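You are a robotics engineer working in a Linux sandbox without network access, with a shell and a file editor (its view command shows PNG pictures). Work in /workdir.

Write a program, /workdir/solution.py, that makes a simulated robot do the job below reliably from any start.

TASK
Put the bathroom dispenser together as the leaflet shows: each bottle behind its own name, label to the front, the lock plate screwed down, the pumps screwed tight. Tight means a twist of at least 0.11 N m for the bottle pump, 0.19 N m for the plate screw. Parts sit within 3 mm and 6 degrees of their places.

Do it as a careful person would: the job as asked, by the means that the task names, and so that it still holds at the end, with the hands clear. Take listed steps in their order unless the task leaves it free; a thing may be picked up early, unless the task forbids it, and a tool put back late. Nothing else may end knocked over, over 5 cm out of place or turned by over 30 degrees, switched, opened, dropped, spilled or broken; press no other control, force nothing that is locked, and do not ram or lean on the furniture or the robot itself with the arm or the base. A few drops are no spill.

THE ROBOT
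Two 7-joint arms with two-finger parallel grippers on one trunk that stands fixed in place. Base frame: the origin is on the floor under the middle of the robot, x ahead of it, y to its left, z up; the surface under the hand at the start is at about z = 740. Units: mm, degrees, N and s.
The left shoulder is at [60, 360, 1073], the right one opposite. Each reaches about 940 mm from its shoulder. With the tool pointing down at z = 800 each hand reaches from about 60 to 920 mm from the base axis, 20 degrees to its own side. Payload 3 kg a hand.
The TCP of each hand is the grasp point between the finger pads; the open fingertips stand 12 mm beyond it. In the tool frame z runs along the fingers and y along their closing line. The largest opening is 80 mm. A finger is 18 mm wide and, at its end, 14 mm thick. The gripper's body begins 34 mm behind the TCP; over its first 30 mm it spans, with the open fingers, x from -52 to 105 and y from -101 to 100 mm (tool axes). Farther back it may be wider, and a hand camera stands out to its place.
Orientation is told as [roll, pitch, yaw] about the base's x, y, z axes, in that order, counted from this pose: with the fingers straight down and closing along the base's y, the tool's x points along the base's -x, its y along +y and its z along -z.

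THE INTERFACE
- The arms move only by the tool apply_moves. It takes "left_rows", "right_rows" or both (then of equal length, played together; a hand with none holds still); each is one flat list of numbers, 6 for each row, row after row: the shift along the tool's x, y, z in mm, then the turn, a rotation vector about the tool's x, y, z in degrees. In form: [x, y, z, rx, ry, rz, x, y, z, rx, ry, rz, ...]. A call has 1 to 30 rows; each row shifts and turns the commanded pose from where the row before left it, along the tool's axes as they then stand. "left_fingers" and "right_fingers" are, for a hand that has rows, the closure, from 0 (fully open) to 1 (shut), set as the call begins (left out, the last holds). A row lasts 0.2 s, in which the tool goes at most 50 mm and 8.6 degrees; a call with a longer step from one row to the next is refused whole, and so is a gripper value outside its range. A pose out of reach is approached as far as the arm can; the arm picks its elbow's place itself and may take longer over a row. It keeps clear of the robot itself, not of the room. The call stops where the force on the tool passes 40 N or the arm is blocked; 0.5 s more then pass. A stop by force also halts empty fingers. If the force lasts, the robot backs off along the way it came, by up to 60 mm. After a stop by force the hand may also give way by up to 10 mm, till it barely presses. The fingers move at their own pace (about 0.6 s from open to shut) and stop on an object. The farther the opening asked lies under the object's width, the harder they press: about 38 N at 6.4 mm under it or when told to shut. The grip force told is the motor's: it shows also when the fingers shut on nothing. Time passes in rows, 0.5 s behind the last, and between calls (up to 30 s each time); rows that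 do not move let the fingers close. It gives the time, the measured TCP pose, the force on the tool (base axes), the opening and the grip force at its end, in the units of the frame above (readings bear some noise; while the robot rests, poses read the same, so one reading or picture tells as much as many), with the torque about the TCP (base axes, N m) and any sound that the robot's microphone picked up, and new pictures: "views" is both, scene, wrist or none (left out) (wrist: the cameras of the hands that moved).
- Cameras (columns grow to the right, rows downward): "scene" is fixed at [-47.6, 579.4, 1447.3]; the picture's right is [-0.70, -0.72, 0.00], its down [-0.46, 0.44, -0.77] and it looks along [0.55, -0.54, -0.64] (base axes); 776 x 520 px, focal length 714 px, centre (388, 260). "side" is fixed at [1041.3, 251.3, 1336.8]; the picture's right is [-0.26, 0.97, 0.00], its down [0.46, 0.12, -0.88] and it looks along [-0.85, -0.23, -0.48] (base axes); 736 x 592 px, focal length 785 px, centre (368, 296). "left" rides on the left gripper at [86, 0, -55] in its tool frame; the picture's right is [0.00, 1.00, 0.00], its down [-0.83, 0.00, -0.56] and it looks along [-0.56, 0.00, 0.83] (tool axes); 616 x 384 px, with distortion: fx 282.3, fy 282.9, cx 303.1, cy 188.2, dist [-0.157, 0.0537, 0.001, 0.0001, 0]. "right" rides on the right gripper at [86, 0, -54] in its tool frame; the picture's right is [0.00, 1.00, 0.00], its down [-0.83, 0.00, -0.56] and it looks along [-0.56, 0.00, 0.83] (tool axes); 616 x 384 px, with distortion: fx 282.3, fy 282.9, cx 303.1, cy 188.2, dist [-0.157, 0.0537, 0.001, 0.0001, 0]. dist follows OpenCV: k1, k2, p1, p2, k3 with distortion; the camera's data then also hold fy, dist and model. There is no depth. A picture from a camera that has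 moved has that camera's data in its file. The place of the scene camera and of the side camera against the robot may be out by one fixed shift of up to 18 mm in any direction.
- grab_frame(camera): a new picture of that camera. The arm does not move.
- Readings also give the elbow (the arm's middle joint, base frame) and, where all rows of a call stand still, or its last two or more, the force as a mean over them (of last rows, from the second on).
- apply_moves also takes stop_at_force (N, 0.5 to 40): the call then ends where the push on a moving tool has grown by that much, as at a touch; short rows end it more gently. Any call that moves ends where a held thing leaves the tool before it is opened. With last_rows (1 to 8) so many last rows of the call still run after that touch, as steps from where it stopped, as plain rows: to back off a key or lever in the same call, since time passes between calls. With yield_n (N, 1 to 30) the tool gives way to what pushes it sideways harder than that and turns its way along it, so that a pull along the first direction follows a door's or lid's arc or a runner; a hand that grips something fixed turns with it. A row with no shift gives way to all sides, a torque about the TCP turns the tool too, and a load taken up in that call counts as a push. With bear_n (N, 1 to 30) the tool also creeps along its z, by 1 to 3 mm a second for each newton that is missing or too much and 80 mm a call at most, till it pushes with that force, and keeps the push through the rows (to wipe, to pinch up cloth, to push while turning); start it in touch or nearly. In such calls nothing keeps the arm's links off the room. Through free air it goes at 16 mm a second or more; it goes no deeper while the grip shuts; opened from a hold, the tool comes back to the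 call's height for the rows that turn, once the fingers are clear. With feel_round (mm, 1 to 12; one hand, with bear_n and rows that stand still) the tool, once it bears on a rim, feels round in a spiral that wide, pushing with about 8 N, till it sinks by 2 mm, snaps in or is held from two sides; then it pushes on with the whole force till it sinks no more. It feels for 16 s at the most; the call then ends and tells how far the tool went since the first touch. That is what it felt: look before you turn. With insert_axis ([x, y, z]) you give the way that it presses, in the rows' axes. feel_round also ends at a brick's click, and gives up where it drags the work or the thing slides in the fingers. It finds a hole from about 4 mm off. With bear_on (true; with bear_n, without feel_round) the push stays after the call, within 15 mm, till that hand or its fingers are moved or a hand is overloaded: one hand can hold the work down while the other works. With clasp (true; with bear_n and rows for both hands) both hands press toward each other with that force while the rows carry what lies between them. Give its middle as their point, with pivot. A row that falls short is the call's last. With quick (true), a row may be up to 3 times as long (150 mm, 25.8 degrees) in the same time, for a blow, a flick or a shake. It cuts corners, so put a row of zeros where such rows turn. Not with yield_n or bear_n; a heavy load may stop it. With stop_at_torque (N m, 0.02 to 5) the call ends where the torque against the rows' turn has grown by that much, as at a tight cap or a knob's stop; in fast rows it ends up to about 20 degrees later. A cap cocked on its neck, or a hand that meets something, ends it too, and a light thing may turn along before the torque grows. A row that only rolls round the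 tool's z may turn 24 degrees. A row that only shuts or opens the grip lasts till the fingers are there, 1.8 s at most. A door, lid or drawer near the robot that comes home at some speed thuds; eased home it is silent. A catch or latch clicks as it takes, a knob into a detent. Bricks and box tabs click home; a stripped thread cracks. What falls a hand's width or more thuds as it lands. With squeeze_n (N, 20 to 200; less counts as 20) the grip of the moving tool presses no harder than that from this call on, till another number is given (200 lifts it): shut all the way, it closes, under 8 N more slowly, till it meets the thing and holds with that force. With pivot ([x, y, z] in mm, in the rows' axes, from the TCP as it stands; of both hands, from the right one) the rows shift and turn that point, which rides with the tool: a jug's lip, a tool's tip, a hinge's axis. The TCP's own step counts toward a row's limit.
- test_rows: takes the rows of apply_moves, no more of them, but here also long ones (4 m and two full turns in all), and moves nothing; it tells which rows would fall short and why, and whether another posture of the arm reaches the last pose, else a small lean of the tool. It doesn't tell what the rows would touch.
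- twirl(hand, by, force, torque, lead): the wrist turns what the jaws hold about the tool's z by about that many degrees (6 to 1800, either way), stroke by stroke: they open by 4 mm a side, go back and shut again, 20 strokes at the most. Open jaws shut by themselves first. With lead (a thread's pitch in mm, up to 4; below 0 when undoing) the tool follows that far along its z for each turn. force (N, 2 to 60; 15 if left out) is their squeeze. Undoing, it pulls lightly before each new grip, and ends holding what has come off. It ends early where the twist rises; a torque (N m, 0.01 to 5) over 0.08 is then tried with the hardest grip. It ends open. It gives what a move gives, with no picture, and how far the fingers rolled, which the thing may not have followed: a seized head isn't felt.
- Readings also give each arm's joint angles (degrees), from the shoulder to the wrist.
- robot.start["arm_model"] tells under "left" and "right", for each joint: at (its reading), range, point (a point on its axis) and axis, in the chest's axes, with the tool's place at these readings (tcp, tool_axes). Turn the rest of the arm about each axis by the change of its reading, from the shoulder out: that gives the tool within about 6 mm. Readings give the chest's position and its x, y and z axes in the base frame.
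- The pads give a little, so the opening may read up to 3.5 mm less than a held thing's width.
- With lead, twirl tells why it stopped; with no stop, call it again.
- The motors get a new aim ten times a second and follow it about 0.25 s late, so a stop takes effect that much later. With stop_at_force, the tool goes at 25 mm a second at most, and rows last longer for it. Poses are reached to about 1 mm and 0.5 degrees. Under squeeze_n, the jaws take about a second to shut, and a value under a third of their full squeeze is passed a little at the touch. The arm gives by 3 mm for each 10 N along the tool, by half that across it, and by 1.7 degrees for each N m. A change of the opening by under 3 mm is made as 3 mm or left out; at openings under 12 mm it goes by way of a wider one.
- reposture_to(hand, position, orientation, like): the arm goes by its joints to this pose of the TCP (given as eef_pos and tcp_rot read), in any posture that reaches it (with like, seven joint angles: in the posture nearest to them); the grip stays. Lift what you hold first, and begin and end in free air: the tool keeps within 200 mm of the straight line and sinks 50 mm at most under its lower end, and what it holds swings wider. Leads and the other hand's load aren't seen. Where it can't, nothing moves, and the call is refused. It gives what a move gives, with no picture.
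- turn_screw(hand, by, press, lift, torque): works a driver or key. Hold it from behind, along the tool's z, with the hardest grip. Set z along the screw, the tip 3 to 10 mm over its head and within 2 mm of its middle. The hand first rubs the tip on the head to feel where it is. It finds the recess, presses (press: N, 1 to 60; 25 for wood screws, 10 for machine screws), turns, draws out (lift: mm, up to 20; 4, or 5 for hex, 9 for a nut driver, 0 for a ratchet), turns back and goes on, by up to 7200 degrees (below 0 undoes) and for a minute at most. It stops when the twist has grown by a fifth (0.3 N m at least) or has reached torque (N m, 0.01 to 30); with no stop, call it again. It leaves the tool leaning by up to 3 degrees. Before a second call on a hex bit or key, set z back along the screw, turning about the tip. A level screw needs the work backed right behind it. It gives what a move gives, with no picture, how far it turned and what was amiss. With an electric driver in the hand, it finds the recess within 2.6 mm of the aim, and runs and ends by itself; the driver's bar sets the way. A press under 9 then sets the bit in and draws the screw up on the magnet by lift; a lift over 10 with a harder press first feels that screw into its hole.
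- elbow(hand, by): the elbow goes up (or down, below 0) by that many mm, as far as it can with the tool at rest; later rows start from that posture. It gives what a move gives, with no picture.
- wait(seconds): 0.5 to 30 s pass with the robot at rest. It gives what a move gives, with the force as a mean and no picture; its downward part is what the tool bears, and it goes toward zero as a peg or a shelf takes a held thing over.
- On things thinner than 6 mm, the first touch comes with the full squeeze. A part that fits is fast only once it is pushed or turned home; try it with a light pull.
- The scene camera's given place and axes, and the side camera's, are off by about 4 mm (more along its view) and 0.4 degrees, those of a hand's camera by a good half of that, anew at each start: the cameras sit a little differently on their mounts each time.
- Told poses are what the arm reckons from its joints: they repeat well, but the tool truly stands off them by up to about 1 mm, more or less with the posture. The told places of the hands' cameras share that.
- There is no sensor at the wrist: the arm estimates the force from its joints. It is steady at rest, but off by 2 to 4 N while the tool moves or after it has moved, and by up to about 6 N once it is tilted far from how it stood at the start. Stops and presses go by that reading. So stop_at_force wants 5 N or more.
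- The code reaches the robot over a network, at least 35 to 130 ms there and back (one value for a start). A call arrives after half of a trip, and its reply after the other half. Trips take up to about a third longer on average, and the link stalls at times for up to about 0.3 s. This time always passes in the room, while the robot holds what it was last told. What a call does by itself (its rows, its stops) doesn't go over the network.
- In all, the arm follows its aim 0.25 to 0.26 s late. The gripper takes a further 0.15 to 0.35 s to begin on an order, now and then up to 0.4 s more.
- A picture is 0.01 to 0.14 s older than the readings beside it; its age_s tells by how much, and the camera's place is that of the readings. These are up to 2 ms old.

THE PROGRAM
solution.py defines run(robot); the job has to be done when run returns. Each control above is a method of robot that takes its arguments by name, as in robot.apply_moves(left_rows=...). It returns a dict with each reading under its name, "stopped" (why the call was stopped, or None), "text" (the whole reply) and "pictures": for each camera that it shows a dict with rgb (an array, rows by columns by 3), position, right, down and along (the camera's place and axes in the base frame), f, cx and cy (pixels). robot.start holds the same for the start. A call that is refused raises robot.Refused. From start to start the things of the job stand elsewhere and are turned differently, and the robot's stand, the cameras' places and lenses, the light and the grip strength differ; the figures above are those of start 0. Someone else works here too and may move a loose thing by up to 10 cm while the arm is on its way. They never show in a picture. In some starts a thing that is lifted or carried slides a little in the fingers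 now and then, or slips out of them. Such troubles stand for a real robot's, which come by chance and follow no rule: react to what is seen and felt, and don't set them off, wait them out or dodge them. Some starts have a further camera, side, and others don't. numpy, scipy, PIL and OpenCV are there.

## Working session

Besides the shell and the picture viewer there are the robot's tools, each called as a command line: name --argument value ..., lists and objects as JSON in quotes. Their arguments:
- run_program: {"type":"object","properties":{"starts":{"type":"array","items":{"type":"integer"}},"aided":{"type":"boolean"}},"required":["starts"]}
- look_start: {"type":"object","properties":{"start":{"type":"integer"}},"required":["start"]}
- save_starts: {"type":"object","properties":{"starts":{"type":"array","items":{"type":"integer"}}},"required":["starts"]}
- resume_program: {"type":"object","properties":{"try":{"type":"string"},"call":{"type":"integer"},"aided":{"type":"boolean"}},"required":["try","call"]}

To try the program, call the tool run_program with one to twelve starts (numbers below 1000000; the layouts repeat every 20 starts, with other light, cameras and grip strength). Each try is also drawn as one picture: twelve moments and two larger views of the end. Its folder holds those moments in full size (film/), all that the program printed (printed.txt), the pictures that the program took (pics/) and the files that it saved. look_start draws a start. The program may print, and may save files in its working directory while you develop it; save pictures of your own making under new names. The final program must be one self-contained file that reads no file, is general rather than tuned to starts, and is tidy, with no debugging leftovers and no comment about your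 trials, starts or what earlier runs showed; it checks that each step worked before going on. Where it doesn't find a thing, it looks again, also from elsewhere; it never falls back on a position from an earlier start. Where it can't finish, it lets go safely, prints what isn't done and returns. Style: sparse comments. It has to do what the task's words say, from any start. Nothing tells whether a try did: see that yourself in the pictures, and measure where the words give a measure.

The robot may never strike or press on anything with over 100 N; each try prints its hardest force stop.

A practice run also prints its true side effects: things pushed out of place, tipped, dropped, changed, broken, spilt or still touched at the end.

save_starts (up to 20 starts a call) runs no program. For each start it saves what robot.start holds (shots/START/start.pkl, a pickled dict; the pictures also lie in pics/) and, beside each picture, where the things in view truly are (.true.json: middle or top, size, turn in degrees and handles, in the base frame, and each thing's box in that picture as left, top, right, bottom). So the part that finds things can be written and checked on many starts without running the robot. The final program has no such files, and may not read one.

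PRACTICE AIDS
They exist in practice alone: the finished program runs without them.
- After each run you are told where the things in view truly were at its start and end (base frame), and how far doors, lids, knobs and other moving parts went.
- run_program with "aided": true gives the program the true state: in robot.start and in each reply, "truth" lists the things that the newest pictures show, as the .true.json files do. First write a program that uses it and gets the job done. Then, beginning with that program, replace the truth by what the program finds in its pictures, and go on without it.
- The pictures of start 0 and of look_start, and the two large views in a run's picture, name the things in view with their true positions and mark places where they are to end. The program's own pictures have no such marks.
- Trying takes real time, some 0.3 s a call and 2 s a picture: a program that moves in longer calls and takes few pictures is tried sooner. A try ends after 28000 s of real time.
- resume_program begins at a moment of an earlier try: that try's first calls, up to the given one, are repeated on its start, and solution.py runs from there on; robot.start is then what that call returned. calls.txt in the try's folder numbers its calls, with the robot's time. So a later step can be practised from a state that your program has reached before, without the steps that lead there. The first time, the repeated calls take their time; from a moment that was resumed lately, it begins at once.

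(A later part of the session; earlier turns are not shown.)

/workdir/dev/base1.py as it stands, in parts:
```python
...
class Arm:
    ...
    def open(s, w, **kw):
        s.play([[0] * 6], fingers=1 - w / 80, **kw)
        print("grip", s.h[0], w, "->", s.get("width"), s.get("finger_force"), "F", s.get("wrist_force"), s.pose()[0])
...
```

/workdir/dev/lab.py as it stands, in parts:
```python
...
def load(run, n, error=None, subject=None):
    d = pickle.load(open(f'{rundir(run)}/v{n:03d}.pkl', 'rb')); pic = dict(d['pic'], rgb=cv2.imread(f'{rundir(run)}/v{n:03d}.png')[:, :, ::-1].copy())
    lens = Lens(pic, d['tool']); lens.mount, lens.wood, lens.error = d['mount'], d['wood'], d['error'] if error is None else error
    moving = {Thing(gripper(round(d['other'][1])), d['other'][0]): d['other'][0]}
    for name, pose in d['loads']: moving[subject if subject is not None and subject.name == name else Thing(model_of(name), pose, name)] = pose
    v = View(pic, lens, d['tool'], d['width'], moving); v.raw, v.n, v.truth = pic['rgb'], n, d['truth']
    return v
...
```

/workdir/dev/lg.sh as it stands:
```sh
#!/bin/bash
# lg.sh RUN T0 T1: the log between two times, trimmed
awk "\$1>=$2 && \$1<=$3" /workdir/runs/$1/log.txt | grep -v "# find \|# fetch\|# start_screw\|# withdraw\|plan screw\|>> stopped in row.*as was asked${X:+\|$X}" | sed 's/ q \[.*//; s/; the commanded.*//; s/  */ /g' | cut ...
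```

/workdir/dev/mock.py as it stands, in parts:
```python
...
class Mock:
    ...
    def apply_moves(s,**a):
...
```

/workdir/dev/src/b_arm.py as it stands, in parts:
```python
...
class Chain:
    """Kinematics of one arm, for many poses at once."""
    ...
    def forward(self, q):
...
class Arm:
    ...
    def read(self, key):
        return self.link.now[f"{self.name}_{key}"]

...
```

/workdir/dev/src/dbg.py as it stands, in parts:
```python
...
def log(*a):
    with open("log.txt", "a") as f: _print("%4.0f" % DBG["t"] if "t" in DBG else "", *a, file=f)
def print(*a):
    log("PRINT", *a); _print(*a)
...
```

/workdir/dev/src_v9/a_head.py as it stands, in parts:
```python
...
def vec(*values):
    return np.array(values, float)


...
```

```bash
cd /workdir; T=$(grep "PRINT" runs/047_start70/log.txt | head -1 | awk '{print $1}'); X="settle\| view \|screw's he" dev/lg.sh 047_start70 $((T-28)) $((T+75)); grep -h "proud" runs/047_*/log.txt | cut -c1-100;  T=$(grep "PRINT" runs/047_start60/log.txt | head -1 | awk '{print $1}'); X="settle\| view \|screw's he" dev/lg.sh 047_start60 $((T-22)) $((T+25))
```

```text
 405 sink -> True r [ 514.6 -163.7 901.9] [-0.1, 0.2, 88.9] F [-2.2, 1.1, 1.4] Tz 0.0 w 7.8
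 405 lower -> -0.1 r [ 514.6 -163.7 901.9] [-0.1, 0.2, 88.9] F [-2.2, 1.1, 1.4] Tz 0.0 w 7.8
 410 fit screw hole m0.62 v66 [ 513.8 -180.3 877.5] yaw 0.0 tilt 0.0 d [-0.6 -8.7 0. ] 0.0 | err -1.2 -7.3 -14.0 tyaw 165 tilt 0
 412 fit screw hole m0.16 v67 [ 511.1 -170.7 877.5] yaw 0.0 tilt 0.0 d [-3.3 1. 0. ] 0.0 | err -2.9 2.3 -14.0 tyaw 165 tilt 0
 414 sink -> True r [ 514.4 -171.5 901.9] [0.0, 0.0, 88.9] F [-0.3, 2.0, 2.2] Tz -0.05 w 7.8
 414 lower -> 7.3 r [ 514.4 -171.5 901.9] [0.0, 0.0, 88.9] F [-0.3, 2.0, 2.2] Tz -0.05 w 7.8
 431 >> the right tool went since the first touch: [-1.0, -1.0, -0.1]
 433 sink -> True r [ 513.1 -172.2 901.8] [-0.1, 0.0, 89.0] F [-0.8, 0.8, -0.2] Tz 0.11 w 7.8
 433 lower -> 7.2 r [ 513.1 -172.2 901.8] [-0.1, 0.0, 89.0] F [-0.8, 0.8, -0.2] Tz 0.11 w 7.8
 433 PRINT Could not put in the right screw: the screw does not come to rest in its place.
 440 # find_load call 262
 447 fit holder m0.99 v69 [510.5 -50.1 750.5] yaw 0.0 tilt 0.0 d [-2.3 0.7 0. ] 0.4 | err 0.5 -1.1 2.5 tyaw -1 tilt 0
 447 ===== put in the right screw call 266
 447 # hover call 266
 453 fit lock plate m1.00 v70 [509. -49.6 872.5] yaw -0.8 tilt 0.0 d [-5.3 -0.5 0. ] 0.7 | err -0.0 0.4 -0.0 tyaw -1 tilt 0
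 456 fit lock plate m0.98 v71 [508.9 -49.5 872.5] yaw -0.7 tilt 0.0 d [-0. 0. 0.] 0.1 | err -0.1 0.5 -0.0 tyaw -1 tilt 0
 459 sink -> True r [ 508.1 -163.4 901.7] [0.2, 0.1, 89.2] F [-2.8, 0.1, 1.2] Tz -0.08 w 7.8
 459 lower -> -0.2 r [ 508.1 -163.4 901.7] [0.2, 0.1, 89.2] F [-2.8, 0.1, 1.2] Tz -0.08 w 7.8
 464 fit screw hole m1.00 v72 [ 507.5 -171.7 877.5] yaw 0.0 tilt 0.0 d [ 0.1 -0.2 0. ] 0.0 | err -0.5 1.3 -13.0 tyaw 164 tilt 2
 468 fit screw hole m1.00 v73 [ 507.5 -171.5 877.5] yaw 0.0 tilt 0.0 d [-0. 0.2 0. ] 0.0 | err 0.5 2.5 -13.0 tyaw 164 tilt 2
 473 fit screw hole m1.00 v74 [ 507.5 -171.6 877.5] yaw 0.0 tilt 0.0 d [ 0.1 -0.1 0. ] 0.0 | err 0.5 1.4 -13.0 tyaw 164 tilt 2
 476 sink -> True r [ 507.8 -171.8 896.6] [0.0, -0.2, 89.3] F [-0.7, 1.1, 0.1] Tz 0.13 w 7.8
 476 lower -> 2.2 r [ 507.8 -171.8 896.6] [0.0, -0.2, 89.3] F [-0.7, 1.1, 0.1] Tz 0.13 w 7.8
 481 >> the right tool went since the first touch: [0.6, 0.6, -2.4]
 481 >> stopped in row 2 (right hand): it sank and bears again, or is held from two sides
 482 sink -> True r [ 508.6 -171.3 894.1] [0.0, -0.2, 89.3] F [-0.8, 1.8, 0.8] Tz 0.13 w 7.8
 482 lower -> -0.3 r [ 508.6 -171.3 894.1] [0.0, -0.2, 89.3] F [-0.8, 1.8, 0.8] Tz 0.13 w 7.8
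 485 ===== turn in the right screw call 296
 485 # run_down call 296
 489 fit lock plate m0.99 v75 [508.8 -48.9 872.5] yaw -0.0 tilt 0.0 d [-0.3 0.8 0. ] 0.7 | err -0.2 0.1 -0.0 tyaw 0 tilt 0
 493 sink -> True r [ 508.3 -171.1 899.2] [0.0, -0.2, 161.1] F [-2.3, -0.4, -0.2] Tz 0.16 w 0.0
 493 proud 4.941330213545598 | err 1.0 0.8 -0.1 tyaw 162 tilt 0
 496 fit lock plate m1.00 v76 [508.8 -48.7 872.5] yaw 0.0 tilt 0.0 d [0.1 0.1 0. ] 0.0 | err -0.2 0.3 -0.0 tyaw 0 tilt 0
 496 fit screw m0.86 v76 [ 508.3 -170.5 886.4] yaw 0.0 tilt 0.0 d [-0.5 0.3 0. ] 0.0 | err -0.7 0.5 0.4 tyaw 162 tilt 0
 498 sink -> False r [ 508.1 -170.3 895.1] [-0.1, 0.4, 161.1] F [-2.2, 0.7, 0.9] Tz 0.0 w 20.0
 501 shut r [ 508. -170.6 895.1] [0.0, 0.3, 161.1] F [-3.5, -3.0, 2.2] Tz -0.03 w 7.8
 504 rolled r [ 509.1 -171. 894.6] [-0.2, -0.5, -25.9] F [-0.8, -3.3, 3.8] Tz 0.0 w 7.8
 379 proud 5.514991245647593 | err   0.3   0.1  -0.8 tyaw 1 tilt 0
 530 proud 0.4149912456475704 | err  -2.2  -0.7   4.9 tyaw -135 tilt 0
 632 proud 5.075893695233617 | err   7.6  -2.1  -0.6 tyaw 17 tilt 0
 783 proud -0.02410630476640563 | err  -1.1   2.1   5.2 tyaw -136 tilt 0
 381 proud 5.003737941096347 | err  -0.2   0.1   0.2 tyaw 0 tilt 0
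 514 proud -0.19626205890358506 | err   0.5   0.8   5.1 tyaw -131 tilt 0
 629 proud 5.1037379410963695 | err   1.8  -0.5  -0.6 tyaw -2 tilt 0
 764 proud 0.0037379410963467308 | err   0.7  -0.7   5.2 tyaw -144 tilt 0
 493 proud 4.941330213545598 | err   1.0   0.8  -0.1 tyaw 162 tilt 0
 628 proud -0.2586697864544476 | err  -1.7   1.4   4.4 tyaw 88 tilt 0
 709 proud 4.941330213545598 | err   5.8   1.4  -0.1 tyaw 166 tilt 0
 850 proud 0.2413302135455524 | err   3.4   0.7   4.4 tyaw 103 tilt 0
 552 sink -> True l [509.6 163.5 902.6] [0.0, 0.1, 0.9] F [-0.2, 0.7, 2.0] Tz 0.04 w 7.7
 552 lower -> 0.6 l [509.6 163.5 902.6] [0.0, 0.1, 0.9] F [-0.2, 0.7, 2.0] Tz 0.04 w 7.7
 556 fit screw hole m1.00 v68 [509.8 172.3 877.1] yaw 0.0 tilt 0.0 d [0.9 0.5 0. ] 0.0 | err 0.8 0.3 -13.4 tyaw 1 tilt 0
 560 fit screw hole m1.00 v69 [509.4 172.5 877.1] yaw 0.0 tilt 0.0 d [-0.4 0.2 0. ] 0.0 | err 1.4 -0.5 -13.4 tyaw 1 tilt 1
 563 sink -> True l [509. 172.3 897.6] [0.1, -0.1, 1.3] F [-0.3, 0.2, 1.6] Tz 0.25 w 7.7
 563 lower -> 2.3 l [509. 172.3 897.6] [0.1, -0.1, 1.3] F [-0.3, 0.2, 1.6] Tz 0.25 w 7.7
 572 >> the left tool went since the first touch: [6.1, -1.3, 0.3]
 572 >> stopped in row 2 (left hand): it sank and bears again, or is held from two sides
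 574 sink -> True l [515.2 171. 897.9] [0.0, 0.2, 1.1] F [-3.6, 0.4, 1.1] Tz 0.04 w 7.8
 574 lower -> 2.6 l [515.2 171. 897.9] [0.0, 0.2, 1.1] F [-3.6, 0.4, 1.1] Tz 0.04 w 7.8
 574 PRINT Could not put in the left screw: the screw does not come to rest in its place.
 581 # find_load call 362
 588 fit holder m0.97 v71 [514.4 53.7 750.1] yaw -1.3 tilt 0.0 d [1.3 3.7 0. ] 1.4 | err 0.4 0.7 2.1 tyaw -1 tilt 0
 588 ===== put in the left screw call 366
 588 # hover call 366
 595 fit lock plate m0.96 v72 [514.1 53.9 872.1] yaw -1.0 tilt 0.0 d [ 1.4 -0.4 0. ] 0.6 | err 0.1 -0.1 -0.4 tyaw -1 tilt 0
 597 fit lock plate m0.97 v73 [514.3 53.8 872.1] yaw -1.0 tilt 0.0 d [ 0.1 -0.2 0. ] 0.0 | err 0.3 -0.2 -0.4 tyaw -1 tilt 0
```

```bash
cd /workdir; T=$(grep "PRINT" runs/047_start60/log.txt | sed -n 3p | awk '{print $1}'); awk "\$1>=$((T-12)) && \$1<=$((T+40))" runs/047_start60/log.txt | cut -c1-170 | sed 's/  */ /g' | head -24; grep -n "=====" runs/047_start60/log.txt | sed -n 14,20p
```

```text
1088 view 108 right [328.5 1.9 934. ] [0.0, 23.1, -90.6] q [ -55 31 94 154 -46 18 -190] elb [ 219 -442 1346]
1088 fit screwdrive m0.84 v108 [329. 93.7 933.2] yaw -90.6 tilt 90.4 d [-0.4 0.2 -3.3] 2.7 HELD | err -1.0 0.7 7.5 tyaw 0 tilt 158
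1092 >> the right wrist leant on something, up to 54 N
1092 >> stopped in row 16 (right hand): the arm was blocked (hand on something outside); the commanded pose is now the measured one
1092 PRINT Could not put the screwdriver back: the right arm was stopped: stopped in row 16 (right hand): the arm was blocked (hand on something outside); the commanded p
1094 >> the right wrist leant on something, up to 4 N
1106 # find_load call 649
1107 view 109 right [330.6 2.3 962.9] [0.3, 25.5, -90.3] q [ -59 40 99 154 -52 24 -186] elb [ 228 -483 1325]
1107 fit screwdrive m0.86 v109 [330.8 94.1 965.4] yaw -90.3 tilt 92.3 d [-0.1 0.1 -0.6] 0.6 HELD | err -1.7 0.2 7.3 tyaw 1 tilt 157
1107 # find holder call 650
1113 view 110 left [453. 48.6 932.6] [0.1, -13.8, -0.1] q [-24 3 63 143 -26 27 60] elb [ 141 316 1386]
1113 fit holder m0.98 v110 [515. 53.5 750.1] yaw -1.3 tilt 0.0 d [-0.1 0.3 0. ] 0.0 | err 0.0 0.5 2.1 tyaw -1 tilt 0
1113 ===== put the screwdriver back call 653
1113 # return_driver call 653
1113 # hover call 653
1120 view 111 right [327.9 -0. 933.4] [0.3, 26.3, -90.5] q [ -53 71 90 151 -85 48 -170] elb [ 306 -549 1175]
1120 fit screwdrive m0.87 v111 [328.3 91.8 937.4] yaw -90.3 tilt 93.1 d [-0.1 0. 0.2] 0.2 HELD | err -1.2 -0.1 7.9 tyaw 0 tilt 157
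1124 >> the right forearm leant on something, up to 20 N
1124 >> stopped in row 16 (right hand): the arm was blocked (forearm on something outside); the commanded pose is now the measured one
1124 PRINT Could not put the screwdriver back: the right arm was stopped: stopped in row 16 (right hand): the arm was blocked (forearm on something outside); the commande
1125 >> the right forearm leant on something, up to 10 N
1126 >> the right forearm leant on something, up to 7 N
1127 >> the right forearm leant on something, up to 6 N
1128 >> the right forearm leant on something, up to 6 N
589:1025 ===== tighten the left screw call 607
616:1051 ===== put the screwdriver back call 624
639:1113 ===== put the screwdriver back call 653
660:1140 ===== put the screwdriver back call 669
701:1192 ===== put the screwdriver back call 701
722:1218 ===== put the screwdriver back call 717
743:1253 ===== put the screwdriver back call 733
```

```bash
cd /workdir; python3 - <<'E'
import glob,pickle,re
for run in ('047_start70','047_start60'):
    T={}
    for l in open(f'runs/{run}/log.txt'):
        m=re.match(r'\s*(\d+)\s+view (\d+)',l)
        if m: T[int(m.group(2))]=int(m.group(1))
    last=None; print(run)
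    for f in sorted(glob.glob(f'runs/{run}/v*.pkl')):
        d=pickle.load(open(f,'rb')); n=int(f[-7:-4]); q={t['name']:t for t in d['truth'] or []}
        if 'lock plate' in q and q['lock plate']['centre'][2]>860:
            p=q['lock plate']; cur=[round(x) for x in p['centre']]+[round(p['yaw'])]
            if last is None or max(abs(a-b) for a,b in zip(cur,last))>=2: print(' ',n,T.get(n),cur); last=cur
E
grep -n "=====\|PRINT" runs/047_start70/log.txt | cut -c1-90 | sed -n 9,24p
```

```text
047_start70
  41 235 [419, -301, 923, -90]
  50 288 [512, -50, 923, -90]
  51 292 [514, -51, 905, -90]
  53 313 [513, -51, 875, -89]
  61 374 [509, -49, 875, -91]
  87 845 [511, -47, 875, -91]
  150 1491 [511, -44, 875, -91]
  160 1641 [500, -26, 898, -99]
  161 1658 [481, 49, 879, -86]
047_start60
  41 247 [420, -199, 923, -90]
  50 300 [513, 50, 923, -90]
  51 302 [513, 50, 904, -90]
  53 321 [512, 50, 875, -90]
  62 509 [510, 51, 875, -89]
  70 582 [514, 54, 875, -91]
  207 2113 [513, 58, 875, -91]
  213 2154 [512, 60, 875, -91]
324: 433 PRINT Could not put in the right screw: the screw does not come to rest in its pl
330: 447 ===== put in the right screw call 266
366: 485 ===== turn in the right screw call 296
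419: 631 ===== put in the left screw call 393
463: 700 ===== turn in the left screw call 432
519: 852 ===== tighten the right screw call 524
567: 936 ===== tighten the left screw call 573
595: 967 ===== put the screwdriver back call 593
618:1017 ===== put a pump on the lotion bottle call 619
657:1078 ===== tighten the pump on the lotion bottle call 655
683:1164 ===== put a pump on the shower gel bottle call 704
720:1222 ===== tighten the pump on the shower gel bottle call 738
746:1305 ===== put a pump on the shampoo bottle call 786
844:1518 ===== tighten the pump on the shampoo bottle call 881
861:1577 PRINT Could not tighten the pump on the shampoo bottle: the pump does not go down
865:1597 ===== tighten the pump on the shampoo bottle call 926
```

```bash
cd /workdir; X="settle\| view \|# " W=135 dev/lg.sh 047_start70 1330 1645 | grep -v "fit shampoo"
```

```text
1346 fit pump m0.94 v135 [ 356.1 -307.6 767. ] yaw 176.2 tilt 90.0 d [-0.3 -0.6 0. ] 0.1 | err 0.2 -0.1 0.2 tyaw -4 tilt 90
1349 fit pump m0.86 v136 [ 356.3 -307.6 767. ] yaw 176.1 tilt 90.0 d [ 0.2 -0. 0. ] 0.1 | err 0.3 -0.2 0.2 tyaw -4 tilt 90
1354 sink -> False r [ 446. -315.6 770.5] [0.1, -0.1, 3.7] F [-1.2, 0.4, 0.7] Tz 0.01 w 19.8
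1356 close_on -> None r [ 445.9 -315.7 770.4] [0.1, -0.1, 3.7] F [-1.2, 0.5, 0.5] Tz 0.01 w 3.2
1369 sink -> False r [350.1 133.6 774.2] [-0.2, 0.0, -134.5] F [-0.9, 0.8, -0.9] Tz 0.01 w 3.5
1371 sink -> False r [349.9 133.3 763.2] [0.1, 0.3, -134.6] F [-2.6, -0.4, 3.4] Tz -0.03 w 3.5
1371 lower -> -6.8 r [349.9 133.3 763.2] [0.1, 0.3, -134.6] F [-2.6, -0.4, 3.4] Tz -0.03 w 3.5
1397 fit pump m0.73 v137,138,139 [416.4 194.2 767. ] yaw 45.8 tilt 90.0 d [-0.1 1.7 0. ] 0.8 | err 9.1 -10.2 -0.8 tyaw -135 tilt 90
1397 fit pump m0.78 v137,138,139 [416.4 194.3 767. ] yaw 45.8 tilt 90.0 d [2.1 1.8 0. ] 0.8 | err 0.7 -2.0 -0.8 tyaw -135 tilt 90
1400 fit pump m0.90 v140 [416. 194.5 767. ] yaw 45.8 tilt 90.0 d [-0.5 0.2 0. ] 0.1 | err 0.2 -1.7 -0.8 tyaw -135 tilt 90
1400 plan pump ('0.88', 'left', 'yaw 46 z-3 lean35 open50') 0.1s
1410 fit pump m0.91 v141 [417.7 195.7 767. ] yaw 45.9 tilt 90.0 d [1.7 1.2 0. ] 0.1 | err 2.0 -0.6 -0.8 tyaw -135 tilt 90
1412 fit pump m0.75 v142 [417.7 195.4 767. ] yaw 45.9 tilt 90.0 d [-0. -0.3 0. ] 0.1 | err 1.9 -0.8 -0.8 tyaw -135 tilt 90
1415 sink -> False l [416. 193.2 769.3] [0.0, 34.9, 46.1] F [-3.1, 0.1, 4.0] Tz 0.2 w 48.8
1417 close_on -> None l [415.2 192.4 769. ] [0.0, 34.9, 46.1] F [-2.7, -0.2, 3.4] Tz 0.17 w 32.0
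1425 fit pump m0.88 v143 [ 509.8 19.6 1059.2] yaw -179.9 tilt 0.3 d [ 0.1 -0.5 0.6] 0.5 HELD | err 1.3 -2.7 -0.3 tyaw -167 tilt 0
1429 fit pump m0.91 v144 [ 511.2 19.3 1029.2] yaw -179.9 tilt 0.2 d [ 0.1 -0.3 0.1] 0.1 HELD | err 0.8 -2.6 0.7 tyaw -167 tilt 1
1437 sink -> True l [509.6 22. 926.4] [0.0, -54.5, -65.0] F [-1.8, -0.1, 1.6] Tz 0.1 w 32.0
1437 lower -> 23.8 l [509.6 22. 926.4] [0.0, -54.5, -65.0] F [-1.8, -0.1, 1.6] Tz 0.1 w 32.0
1442 >> the left tool went since the first touch: [0.3, 0.4, -17.5]
1442 >> stopped in row 2 (left hand): it sank and bears again, or is held from two sides
1443 sink -> True l [510.4 22.5 908.7] [1.3, -54.7, -66.1] F [-1.5, -1.1, 4.3] Tz 0.13 w 32.0
1443 lower -> 6.2 l [510.4 22.5 908.7] [1.3, -54.7, -66.1] F [-1.5, -1.1, 4.3] Tz 0.13 w 32.0
1450 >> the left tool went since the first touch: [1.7, 2.7, -6.5]
1450 >> stopped in row 2 (left hand): it sank and bears again, or is held from two sides
1452 sink -> True l [512.6 25.4 902.1] [0.5, -54.9, -65.9] F [-2.2, -0.3, 3.9] Tz 0.11 w 32.0
1452 lower -> -0.4 l [512.6 25.4 902.1] [0.5, -54.9, -65.9] F [-2.2, -0.3, 3.9] Tz 0.11 w 32.0
1459 fit pump m0.75 v145 [512.5 22.4 905.5] yaw 179.5 tilt 0.5 d [-1.3 -0.1 -0. ] 0.0 | err 0.2 -2.9 0.1 tyaw -168 tilt 0
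1468 fit pump m0.74 v146,147 [512.8 22.8 905.5] yaw 179.5 tilt 0.5 d [ 0.3 0.4 -0. ] 0.0 | err 0.6 -2.5 0.1 tyaw -168 tilt 0
1468 plan pump ('0.24', 'left', 'yaw -167') 0.2s
1476 fit pump m0.94 v148 [512.3 22.9 905.5] yaw -167.2 tilt 0.0 d [-0.5 0.1 -0. ] 0.0 | err -0.3 -0.7 0.0 tyaw -168 tilt 0
1478 fit pump m0.92 v149 [512.6 23. 905.5] yaw -167.2 tilt 0.0 d [ 0.2 0.1 -0. ] 0.0 | err -0.1 -0.5 0.0 tyaw -168 tilt 0
1481 sink -> False l [512.6 23.4 905.8] [-0.1, 0.3, -167.2] F [-1.3, -0.8, 1.0] Tz 0.22 w 49.9
1484 close_on -> None l [512.3 23. 905.8] [-0.1, 0.3, -167.3] F [-1.1, -0.8, 0.8] Tz 0.22 w 32.2
1491 fit pump m0.70 v150 [ 510.3 19. 1058.6] yaw -0.1 tilt 0.1 d [-0.4 -0.2 -0.3] 0.1 HELD | err 0.7 0.0 0.1 tyaw -1 tilt 0
1496 fit pump m0.73 v151 [ 512.8 24.8 1014.4] yaw 1.4 tilt 0.0 d [ 0.2 -0.1 -0.2] 0.2 HELD | err 1.4 -0.4 -0.1 tyaw 1 tilt 0
1505 sink -> False l [512.1 26.4 910.3] [0.2, 0.1, 1.0] F [-2.2, -1.3, 1.1] Tz 0.1 w 32.2
1507 sink -> True l [512.7 25.6 906. ] [0.2, 0.0, 1.0] F [-2.9, -1.2, 1.0] Tz 0.05 w 32.2
1507 lower -> -0.7 l [512.7 25.6 906. ] [0.2, 0.0, 1.0] F [-2.9, -1.2, 1.0] Tz 0.05 w 32.2
1518 fit pump m0.87 v152,153 [511.1 25. 906. ] yaw 1.0 tilt 0.0 d [-1.5 -0.2 -0. ] 0.0 | err 0.6 -0.1 0.5 tyaw 0 tilt 0
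1518 ===== tighten the pump on the shampoo bottle call 881
1527 fit pump m0.82 v154 [511.5 25. 906. ] yaw 0.9 tilt 0.0 d [ 0.4 -0.1 -0. ] 0.0 | err 1.0 -0.1 0.5 tyaw 0 tilt 0
1530 sink -> False l [511.2 25.1 906.7] [0.4, -0.1, 1.0] F [-0.9, -1.4, 0.5] Tz 0.15 w 50.4
1536 @ stroke 0.8000000000000682 180.42496720957013 [0]
1544 fit pump m0.88 v155 [511.1 25.5 904.5] yaw -179.5 tilt 0.0 d [-0.4 0.5 -0. ] 0.0 | err -0.4 0.5 1.0 tyaw -180 tilt 0
1550 sink -> False l [511.2 26. 904.8] [-0.2, 0.0, 0.6] F [-4.0, -0.3, 1.5] Tz 0.22 w 50.1
1556 @ stroke 0.8999999999999773 180.49982546685322 [0]
1565 fit pump m0.84 v156 [511.5 25.3 903. ] yaw 0.0 tilt 0.0 d [ 0.4 -0.1 -0. ] 0.0 | err 1.0 0.3 0.5 tyaw -1 tilt 0
1568 sink -> False l [511.1 25.3 902.3] [0.3, 0.2, 0.1] F [0.0, -2.2, 1.0] Tz 0.19 w 50.4
1574 @ stroke 0.5 180.20000000000005 [0]
1577 PRINT Could not tighten the pump on the shampoo bottle: the pump does not go down its thread.
1597 fit holder m0.98 v157 [510.4 -45.3 750.5] yaw -0.5 tilt 0.0 d [-0.1 4.8 0. ] 0.5 | err 0.4 -0.3 2.5 tyaw -1 tilt 0
1597 ===== tighten the pump on the shampoo bottle call 926
1602 fit pump m0.29 v158 [510.4 30.9 901.4] yaw 179.3 tilt 0.0 d [-1.7 0.8 -0. ] 0.0 | err -1.1 5.8 0.9 tyaw 179 tilt 0
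1602 fit pump m0.84 v158 [511. 25.4 901.4] yaw 179.3 tilt 0.0 d [-1.2 -4.7 -0. ] 0.0 | err -0.5 0.3 0.9 tyaw 179 tilt 0
1605 sink -> False l [511.3 25.4 902.4] [0.1, 0.1, -0.6] F [-1.2, -0.9, 0.5] Tz 0.19 w 49.0
1611 @ stroke 1.3999999999999773 180.06990506591274 [0]
1620 fit pump m0.86 v159 [511.4 25. 899.9] yaw -0.8 tilt 0.0 d [ 0.5 -0.4 -0. ] 0.0 | err 0.9 0.1 0.4 tyaw 0 tilt 0
1625 sink -> False l [512.1 25.1 900. ] [-0.1, -0.1, -0.7] F [-1.7, 0.1, -0.5] Tz 0.14 w 50.4
1631 >> stopped in row 6 (left hand): the torque grew by the amount asked
1635 @ stroke 0.0 106.69999999999993 [0, 0.33, 0.34, 0.27, 0.01]
1641 fit pump m0.25 v160 [512.8 26.7 899.1] yaw -107.5 tilt 0.0 d [ 1.4 1.7 -0. ] 0.0 | err 12.8 -13.1 -36.4 tyaw -6 tilt 10
1641 fit pump m0.27 v160 [513.2 27.2 899.1] yaw -107.5 tilt 0.0 d [ 1.8 2.2 -0. ] 0.0 | err 13.2 -12.6 -36.4 tyaw -6 tilt 10
1641 PRINT Could not tighten the pump on the shampoo bottle: the pump is not where it was.
```

```bash
cd /workdir; grep -h "@ stroke\|@ lag\|===== .*pump\|PRINT.*pump" runs/047_start60/log.txt | cut -c1-130 | sed 's/\(\.[0-9][0-9]\)[0-9]*/\1/g'; python3 - <<'E'
import glob,re
v=[float(m.group(1)) for f in glob.glob('/workdir/runs/0[34]*/log.txt') for m in re.finditer(r'@ stroke (\S+) 1[78]\d',open(f).read())]
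import numpy as np; print(len(v), np.percentile(v,[0,2,5,25,50,75,95,100]).round(2))
E
```

```text
1378 ===== put a pump on the lotion bottle call 798
1449 ===== tighten the pump on the lotion bottle call 830
1467 @ stroke 1.19 180.15 [0]
1486 @ stroke 1.79 180.19 [0]
1503 @ stroke 1.29 180.0 [0]
1525 @ stroke 1.69 195.10 [0, -0.06, 0.02, 0.08, 0.13]
1533 @ lag -0.09 0.07 | err  -0.2  -0.1  -0.0 tyaw -17 tilt 0
1551 @ stroke 0.59 35.50 [0, 0.46, 0.48, 0.33, 0.36]
1560 @ lag 29.73 0.38 | err   0.2   0.4  -0.3 tyaw -23 tilt 0
1560 ===== put a pump on the shower gel bottle call 902
1623 PRINT Could not put a pump on the shower gel bottle: the pump was not gripped well.
1644 ===== put a pump on the shower gel bottle call 931
1852 ===== tighten the pump on the shower gel bottle call 1031
1871 @ stroke 1.59 180.21 [0]
1890 @ stroke 1.39 180.10 [0]
1906 @ stroke 1.5 180.09 [0]
1927 @ stroke 1.89 194.79 [0, 0.52, 0.22, 0.34, 0.36]
1938 @ lag 13.51 0.30 | err   0.1  -0.3  -0.0 tyaw -2 tilt 0
1938 ===== put a pump on the shampoo bottle call 1081
2179 ===== tighten the pump on the shampoo bottle call 1193
2193 @ stroke 1.5 180.19 [0]
2212 @ stroke 1.60 180.20 [0]
2231 @ stroke 1.39 180.20 [0]
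2254 @ stroke 1.30 194.59 [0, 0.05, 0.06, 0.1, 0.36]
2264 @ lag 14.36 0.17 | err   0.0  -0.1  -0.0 tyaw -1 tilt 0
130 [0.5  0.86 1.   1.3  1.4  1.5  1.8  2.4 ]
```

```bash
cd /workdir; X="settle\|screw's he" dev/lg.sh 047_start70 338 404;  sed -n '/view 73 left/,+3p' runs/047_start37/log.txt | head -0; python3 -c "
import pickle;print([pickle.load(open('runs/047_start37/v0%d.pkl'%n,'rb'))['width'] for n in (72,73)])"
```

```text
 347 view 57 left [511.7 79.9 980. ] [-96.0, 89.8, -5.4]
 347 fit lock plate m0.88 v57 [515.6 -50.8 872.5] yaw 0.8 tilt 0.0 d [ 2.2 -0.3 0. ] 0.0 | err 2.6 0.2 -0.0 tyaw 1 tilt 0
 350 view 58 left [514. 80. 903.4] [-93.7, 89.8, -3.1]
 350 fit lock plate m0.86 v58 [516.2 -49.3 872.5] yaw 0.9 tilt 0.0 d [0.5 1.5 0. ] 0.1 | err 3.2 1.7 -0.0 tyaw 1 tilt 0
 354 sink -> True l [514.2 73. 897.1] [59.9, 90.0, 151.0] F [-4.1, -0.7, 2.4] Tz 0.29 w 7.8
 354 lower -> 0.1 l [514.2 73. 897.1] [59.9, 90.0, 151.0] F [-4.1, -0.7, 2.4] Tz 0.29 w 7.8
 359 view 59 left [514.3 81.1 901.4] [47.4, 90.0, 138.5]
 359 fit screw hole m1.00 v59 [514.3 73.2 877.5] yaw 0.0 tilt 0.0 d [0. 0.5 0. ] 0.0 | err 2.3 2.2 -13.0 tyaw 166 tilt 3
 363 view 60 left [513.6 82.3 901.6] [47.7, 90.0, 138.7]
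 363 fit screw hole m0.80 v60 [514.4 73. 877.5] yaw 0.0 tilt 0.0 d [ 0. -0.2 0. ] 0.0 | err 3.4 1.0 -13.0 tyaw 166 tilt 3
 366 sink -> True l [514.1 83. 890.1] [60.6, 90.0, 151.6] F [-3.1, -0.8, 3.5] Tz 0.3 w 7.8
 366 lower -> 0.3 l [514.1 83. 890.1] [60.6, 90.0, 151.6] F [-3.1, -0.8, 3.5] Tz 0.3 w 7.8
 370 ===== put in the right screw call 221
 374 view 61 left [ 548.4 92.8 1001.3] [-0.3, 18.2, 29.6]
 374 fit screw m1.00 v61 [513.2 72.6 886.5] yaw -89.0 tilt 0.0 d [-1.2 -1.1 0. ] 0.0 | err 1.2 -0.4 0.5 tyaw 166 tilt 0
 379 # grab screw call 225
 387 view 62 right [513.1 72.7 930. ] [0.3, -0.2, 91.0]
 387 fit screw m0.91 v62 [512.1 73.9 886.5] yaw -89.0 tilt 0.0 d [-1.1 1.3 0. ] 0.0 | err 0.1 0.9 0.5 tyaw 166 tilt 0
 388 view 63 right [511.5 74.1 911. ] [-0.1, 0.0, 91.1]
 388 fit screw m0.96 v63 [511.9 74. 886.5] yaw -89.0 tilt 0.0 d [-0.1 0.1 0. ] 0.0 | err -0.1 1.0 0.5 tyaw 166 tilt 0
 391 sink -> False r [511.6 74.4 895. ] [-0.1, 0.0, 91.0] F [-1.8, 2.0, 1.1] Tz 0.06 w 20.2
 392 close_on -> None r [511.7 74.4 895.1] [-0.2, 0.0, 91.0] F [-1.8, 1.8, 1.9] Tz 0.04 w 7.8
 394 # hover call 234
 397 view 64 right [ 517.9 -170.8 943.2] [-0.2, 0.0, 91.0]
 397 fit lock plate m0.52 v64 [515.4 -49.7 872.5] yaw -0.6 tilt 0.0 d [-0.8 -0.7 0. ] 1.5 | err 6.4 0.3 -0.0 tyaw -1 tilt 0
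 402 view 65 right [ 514.6 -170.9 909.4] [-0.2, 0.2, 89.4]
 402 fit lock plate m0.48 v65 [516.6 -49.7 872.5] yaw -1.1 tilt 0.0 d [1.2 0.1 0. ] 0.4 | err 7.6 0.3 -0.0 tyaw -1 tilt 0
[7.5, 0.9]
```

```bash
cd /workdir; cat > solution.py <<'E'
def run(robot):
    def go(rows, tag, **k):
        r = robot.apply_moves(right_rows=[v for row in rows for v in row], **k)
        t = {q["name"]: q for q in r.get("truth") or []}
        p = t.get("lock plate")
        print(tag, "z", r["right_eef_pos"][2], "F", r["right_wrist_force"][2], "Tz", r["right_torque"][2], "w", r["right_width"], r["stopped"] and "stop", p and (p["centre"], p["tilt"]))
    S = [0] * 6
    go([S] * 3, "rest", views="wrist")
    for i in range(3):
        go([[0, 0, -3, 0, 0, 0], S, S, S], "up", **({"views": "wrist"} if i == 2 else {}))
    go([[0, 0, 3, 0, 0, 0]] * 3 + [S] * 3, "down")
    go([[0, 0, 0, 0, 0, -10]] * 3 + [S] * 3, "undo30")
    for i in range(3):
        go([[0, 0, -3, 0, 0, 0], S, S, S], "up", **({"views": "wrist"} if i == 2 else {}))
    go([[0, 0, 3, 0, 0, 0]] * 3 + [S] * 3, "down")
    go([[0, 0, 0, 0, 0, -20]] * 5 + [S] * 3, "undo130")
    for i in range(4):
        go([[0, 0, -3, 0, 0, 0], S, S, S], "up", **({"views": "wrist"} if i >= 2 else {}))
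E
sed -n 303,307p runs/047_start44/calls.txt
```

```text
303 501.1 s apply_moves
304 502.6 s apply_moves
305 504.0 s apply_moves
306 505.4 s apply_moves
307 508.2 s apply_moves
```

resume_program --try "047_start44" --call 305 --aided true

```text
start 44: the program ran to its end; ended at 527 s after 15 calls; force stops 0; side effects: bathset screw0 is still touched; picture: runs/048_start44/film.png
truly, at the start (base frame, mm): shampoo dispenser bottle middle [303.0, 300.0, 817.0], turned -90.0 degrees; shower gel dispenser bottle middle [455.0, 308.0, 817.0], turned -112.0 degrees; lotion dispenser bottle middle [356.0, 224.0, 817.0], turned 163.0 degrees; lock plate middle [358.0, 0.0, 764.0], turned -90.0 degrees; bottle pump middle [301.0, -205.0, 823.0], turned -90.0 degrees; bottle pump middle [345.0, -266.0, 764.0], turned -79.0 degrees; bottle pump middle [431.0, -225.0, 823.0], turned -90.0 degrees; plate screw middle [263.0, 207.0, 753.0], turned 87.0 degrees; dispenser leaflet middle [640.0, -24.0, 873.0], turned -91.0 degrees; dispenser holder middle [463.0, 0.0, 811.0], turned -90.0 degrees; dispenser job board middle [378.0, 0.0, 800.0], turned -90.0 degrees
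truly, at the end (base frame, mm): shampoo dispenser bottle middle [464.0, 69.0, 829.0], turned -89.0 degrees; shower gel dispenser bottle middle [465.0, 0.0, 829.0], turned -89.0 degrees; lotion dispenser bottle middle [466.0, -70.0, 829.0], turned -89.0 degrees; lock plate middle [466.0, -1.0, 875.0], turned -89.0 degrees; bottle pump middle [301.0, -205.0, 823.0], turned -90.0 degrees; bottle pump middle [345.0, -266.0, 764.0], turned -79.0 degrees; bottle pump middle [431.0, -225.0, 823.0], turned -90.0 degrees; plate screw middle [464.0, 121.0, 890.0], turned 140.0 degrees; dispenser holder middle [465.0, 0.0, 811.0], turned -89.0 degrees; dispenser job board middle [378.0, 0.0, 800.0], turned -90.0 degrees; dispenser leaflet middle [640.0, -24.0, 873.0], turned -91.0 degrees; cross screwdriver middle [278.0, -60.0, 765.0], turned -90.0 degrees
rest z 893.8 F -1.0 Tz 0.16 w 7.9 None ([467.0, -2.0, 875.0], 0)
up z 894.3 F -8.4 Tz 0.17 w 7.9 None ([467.0, -3.0, 875.0], 0)
up z 896.5 F -10.3 Tz 0.16 w 7.9 None ([467.0, -4.0, 876.0], 1)
up z 898.9 F -10.4 Tz 0.12 w 7.9 None ([467.0, -4.0, 878.0], 1)
down z 894.1 F -2.4 Tz 0.0 w 7.9 None ([467.0, -1.0, 875.0], 0)
undo30 z 894.3 F 0.1 Tz 0.09 w 7.9 None ([467.0, -1.0, 875.0], 0)
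up z 897.4 F 0.1 Tz 0.02 w 7.9 None ([467.0, -1.0, 875.0], 0)
up z 899.9 F 0.1 Tz -0.06 w 7.9 None ([467.0, -1.0, 875.0], 0)
up z 902.9 F 1.5 Tz -0.04 w 7.9 None ([467.0, -1.0, 875.0], 0)
down z 894.2 F 1.7 Tz 0.15 w 7.9 None ([466.0, -1.0, 875.0], 0)
undo130 z 894.2 F -1.4 Tz 0.13 w 7.9 None ([466.0, -1.0, 875.0], 0)
up z 897.1 F 0.3 Tz 0.02 w 7.9 None ([466.0, -1.0, 875.0], 0)
up z 899.5 F -0.2 Tz -0.04 w 7.9 None ([466.0, -1.0, 875.0], 0)
up z 902.6 F 1.1 Tz 0.05 w 7.9 None ([466.0, -1.0, 875.0], 0)
up z 905.9 F 0.2 Tz 0.05 w 7.9 None ([466.0, -1.0, 875.0], 0)
```

```bash
cd /workdir; cat > dev/t41.py <<'E'
exec(open('/workdir/dev/lab.py').read())
s=pickle.load(open('/workdir/shots/0/start.pkl','rb'))
c=Chain(s['arm_model']['right'],vec(*s['chest position']))
for q in ([23.3,2.2,4.3,116.7,-0.2,61.1,27.7],[-55,31,94,154,-46,18,-190]):
    p,R,P,A=c.forward(np.radians([q])); print('tcp',p[0])
    for j in (3,4,5,6): print(j+1,P[0,j],'tool',(P[0,j]-p[0])@R[0],'axis',A[0,j]@R[0])
E
python3 dev/t41.py; grep -n "leant\|blocked" runs/047_start60/log.txt | head -3; sed -n '/ 1051 ===== put the screwdriver back/,/PRINT/p' runs/047_start60/log.txt | grep -v "settle" | cut -c1-150 | tail -8; ls runs/047_start60/film | head -20
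```

```text
tcp [ 555.43 -101.61 1065.25]
4 [ 144.3  -317.01 1385.6 ] tool [ 411.01 -215.52 -320.41] axis [ 0.46  0.89 -0.  ]
5 [ 477.48 -142.51 1272.24] tool [  77.89  -40.94 -207.  ] axis [-0.78  0.41  0.48]
6 [ 477.48 -142.51 1272.24] tool [  77.89  -40.94 -207.  ] axis [0.46 0.89 0.  ]
7 [ 555.4  -101.61 1165.25] tool [  -0.     -0.01 -100.  ] axis [-0.  0.  1.]
tcp [337.59  -0.65 934.46]
4 [ 217.97 -442.15 1346.82] tool [-246.86 -103.78 -554.57] axis [ 0.79 -0.57 -0.22]
5 [ 316.56 -161.13 1090.65] tool [ -86.66  -15.25 -207.  ] axis [0.3  0.05 0.95]
6 [ 316.56 -161.13 1090.65] tool [ -86.66  -15.25 -207.  ] axis [ 0.17 -0.98  0.  ]
7 [ 335.9   -39.93 1026.41] tool [  -0.     -0.01 -100.  ] axis [-0. -0.  1.]
629:1092    >> the right wrist leant on something, up to 54 N
630:1092    >> stopped in row 16 (right hand): the arm was blocked (hand on something outside); the commanded pose is now the measured one
631:1092 PRINT Could not put the screwdriver back: the right arm was stopped: stopped in row 16 (right hand): the arm was blocked (hand on something outside); the commanded pose is now the measured one.
00_0s.png
01_47s.png
02_102s.png
03_214s.png
04_339s.png
05_522s.png
06_722s.png
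07_908s.png
08_1120s.png
09_1532s.png
10_1891s.png
11_2268s.png
```

```bash
cd /workdir; ls; ls dev dev/src; wc -l dev/src/*; cat dev/mk.sh; cat dev/e14.py; cat dev/ed.py
```

```text
__pycache__
dev
pics
runs
shots
solution.py
start0
viz
dev:
base0.py
base1.py
e1.py
e10.py
e11.py
e12.py
e13.py
e14.py
e15.py
e16.py
e17.py
e18.py
e19.py
e2.py
e20.py
e3.py
e4.py
e5.py
e6.py
e7.py
e8.py
e9.py
ed.py
k1.py
kin.py
lab.py
lg.sh
mk.sh
mock.py
mont.py
pumps.pkl
res.sh
show.py
src
src_old
src_v2
src_v3
src_v4
src_v5
src_v6
src_v7
src_v8
src_v9
sum.sh
t1.py
t10.py
t11.py
t12.py
t13.py
t14.py
t15.py
t16.py
t17.py
t18.py
t19.py
t2.py
t20.py
t21.py
t22.py
t23.py
t24.py
t25.py
t26.py
t27.py
t28.py
t29.py
t3.py
t30.py
t31.py
t32.py
t33.py
t34.py
t35.py
t36.py
t37.py
t38.py
t39.py
t4.py
t40.py
t41.py
t5.py
t6.py
t7.py
t8.py
t9.py
tune.py
vt.py

dev/src:
a_head.py
b_arm.py
c_shapes.py
d_vision.py
dbg.py
e_hands.py
f_finder.py
g_job.py
   108 dev/src/a_head.py
   194 dev/src/b_arm.py
   352 dev/src/c_shapes.py
   337 dev/src/d_vision.py
   145 dev/src/dbg.py
   473 dev/src/e_hands.py
   232 dev/src/f_finder.py
   721 dev/src/g_job.py
  2562 total
#!/bin/bash
# builds solution.py: sources, then the given extra files
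cd /workdir; cat dev/src/[a-z]_*.py "$@" > solution.py; python3 -m py_compile solution.py && wc -l solution.py
def run(robot):
    job = make_job(robot)
    try:
        job.assemble()
    except Exception:
        log(traceback.format_exc()); _print(traceback.format_exc()[-200:])
    left = [name for name, _ in job.pending()]
    if left: print("Not done:", left[0], len(left)); job.give_up()
D='/workdir/dev/src/'
def sub(p,a,b):
    s=open(D+p).read(); assert a in s,(p,a); open(D+p,'w').write(s.replace(a,b))
def between(p,a,b,new):
    s=open(D+p).read(); i=s.index(a); j=s.index(b,i+1) if b else len(s); open(D+p,'w').write(s[:i]+new+s[j:])
```

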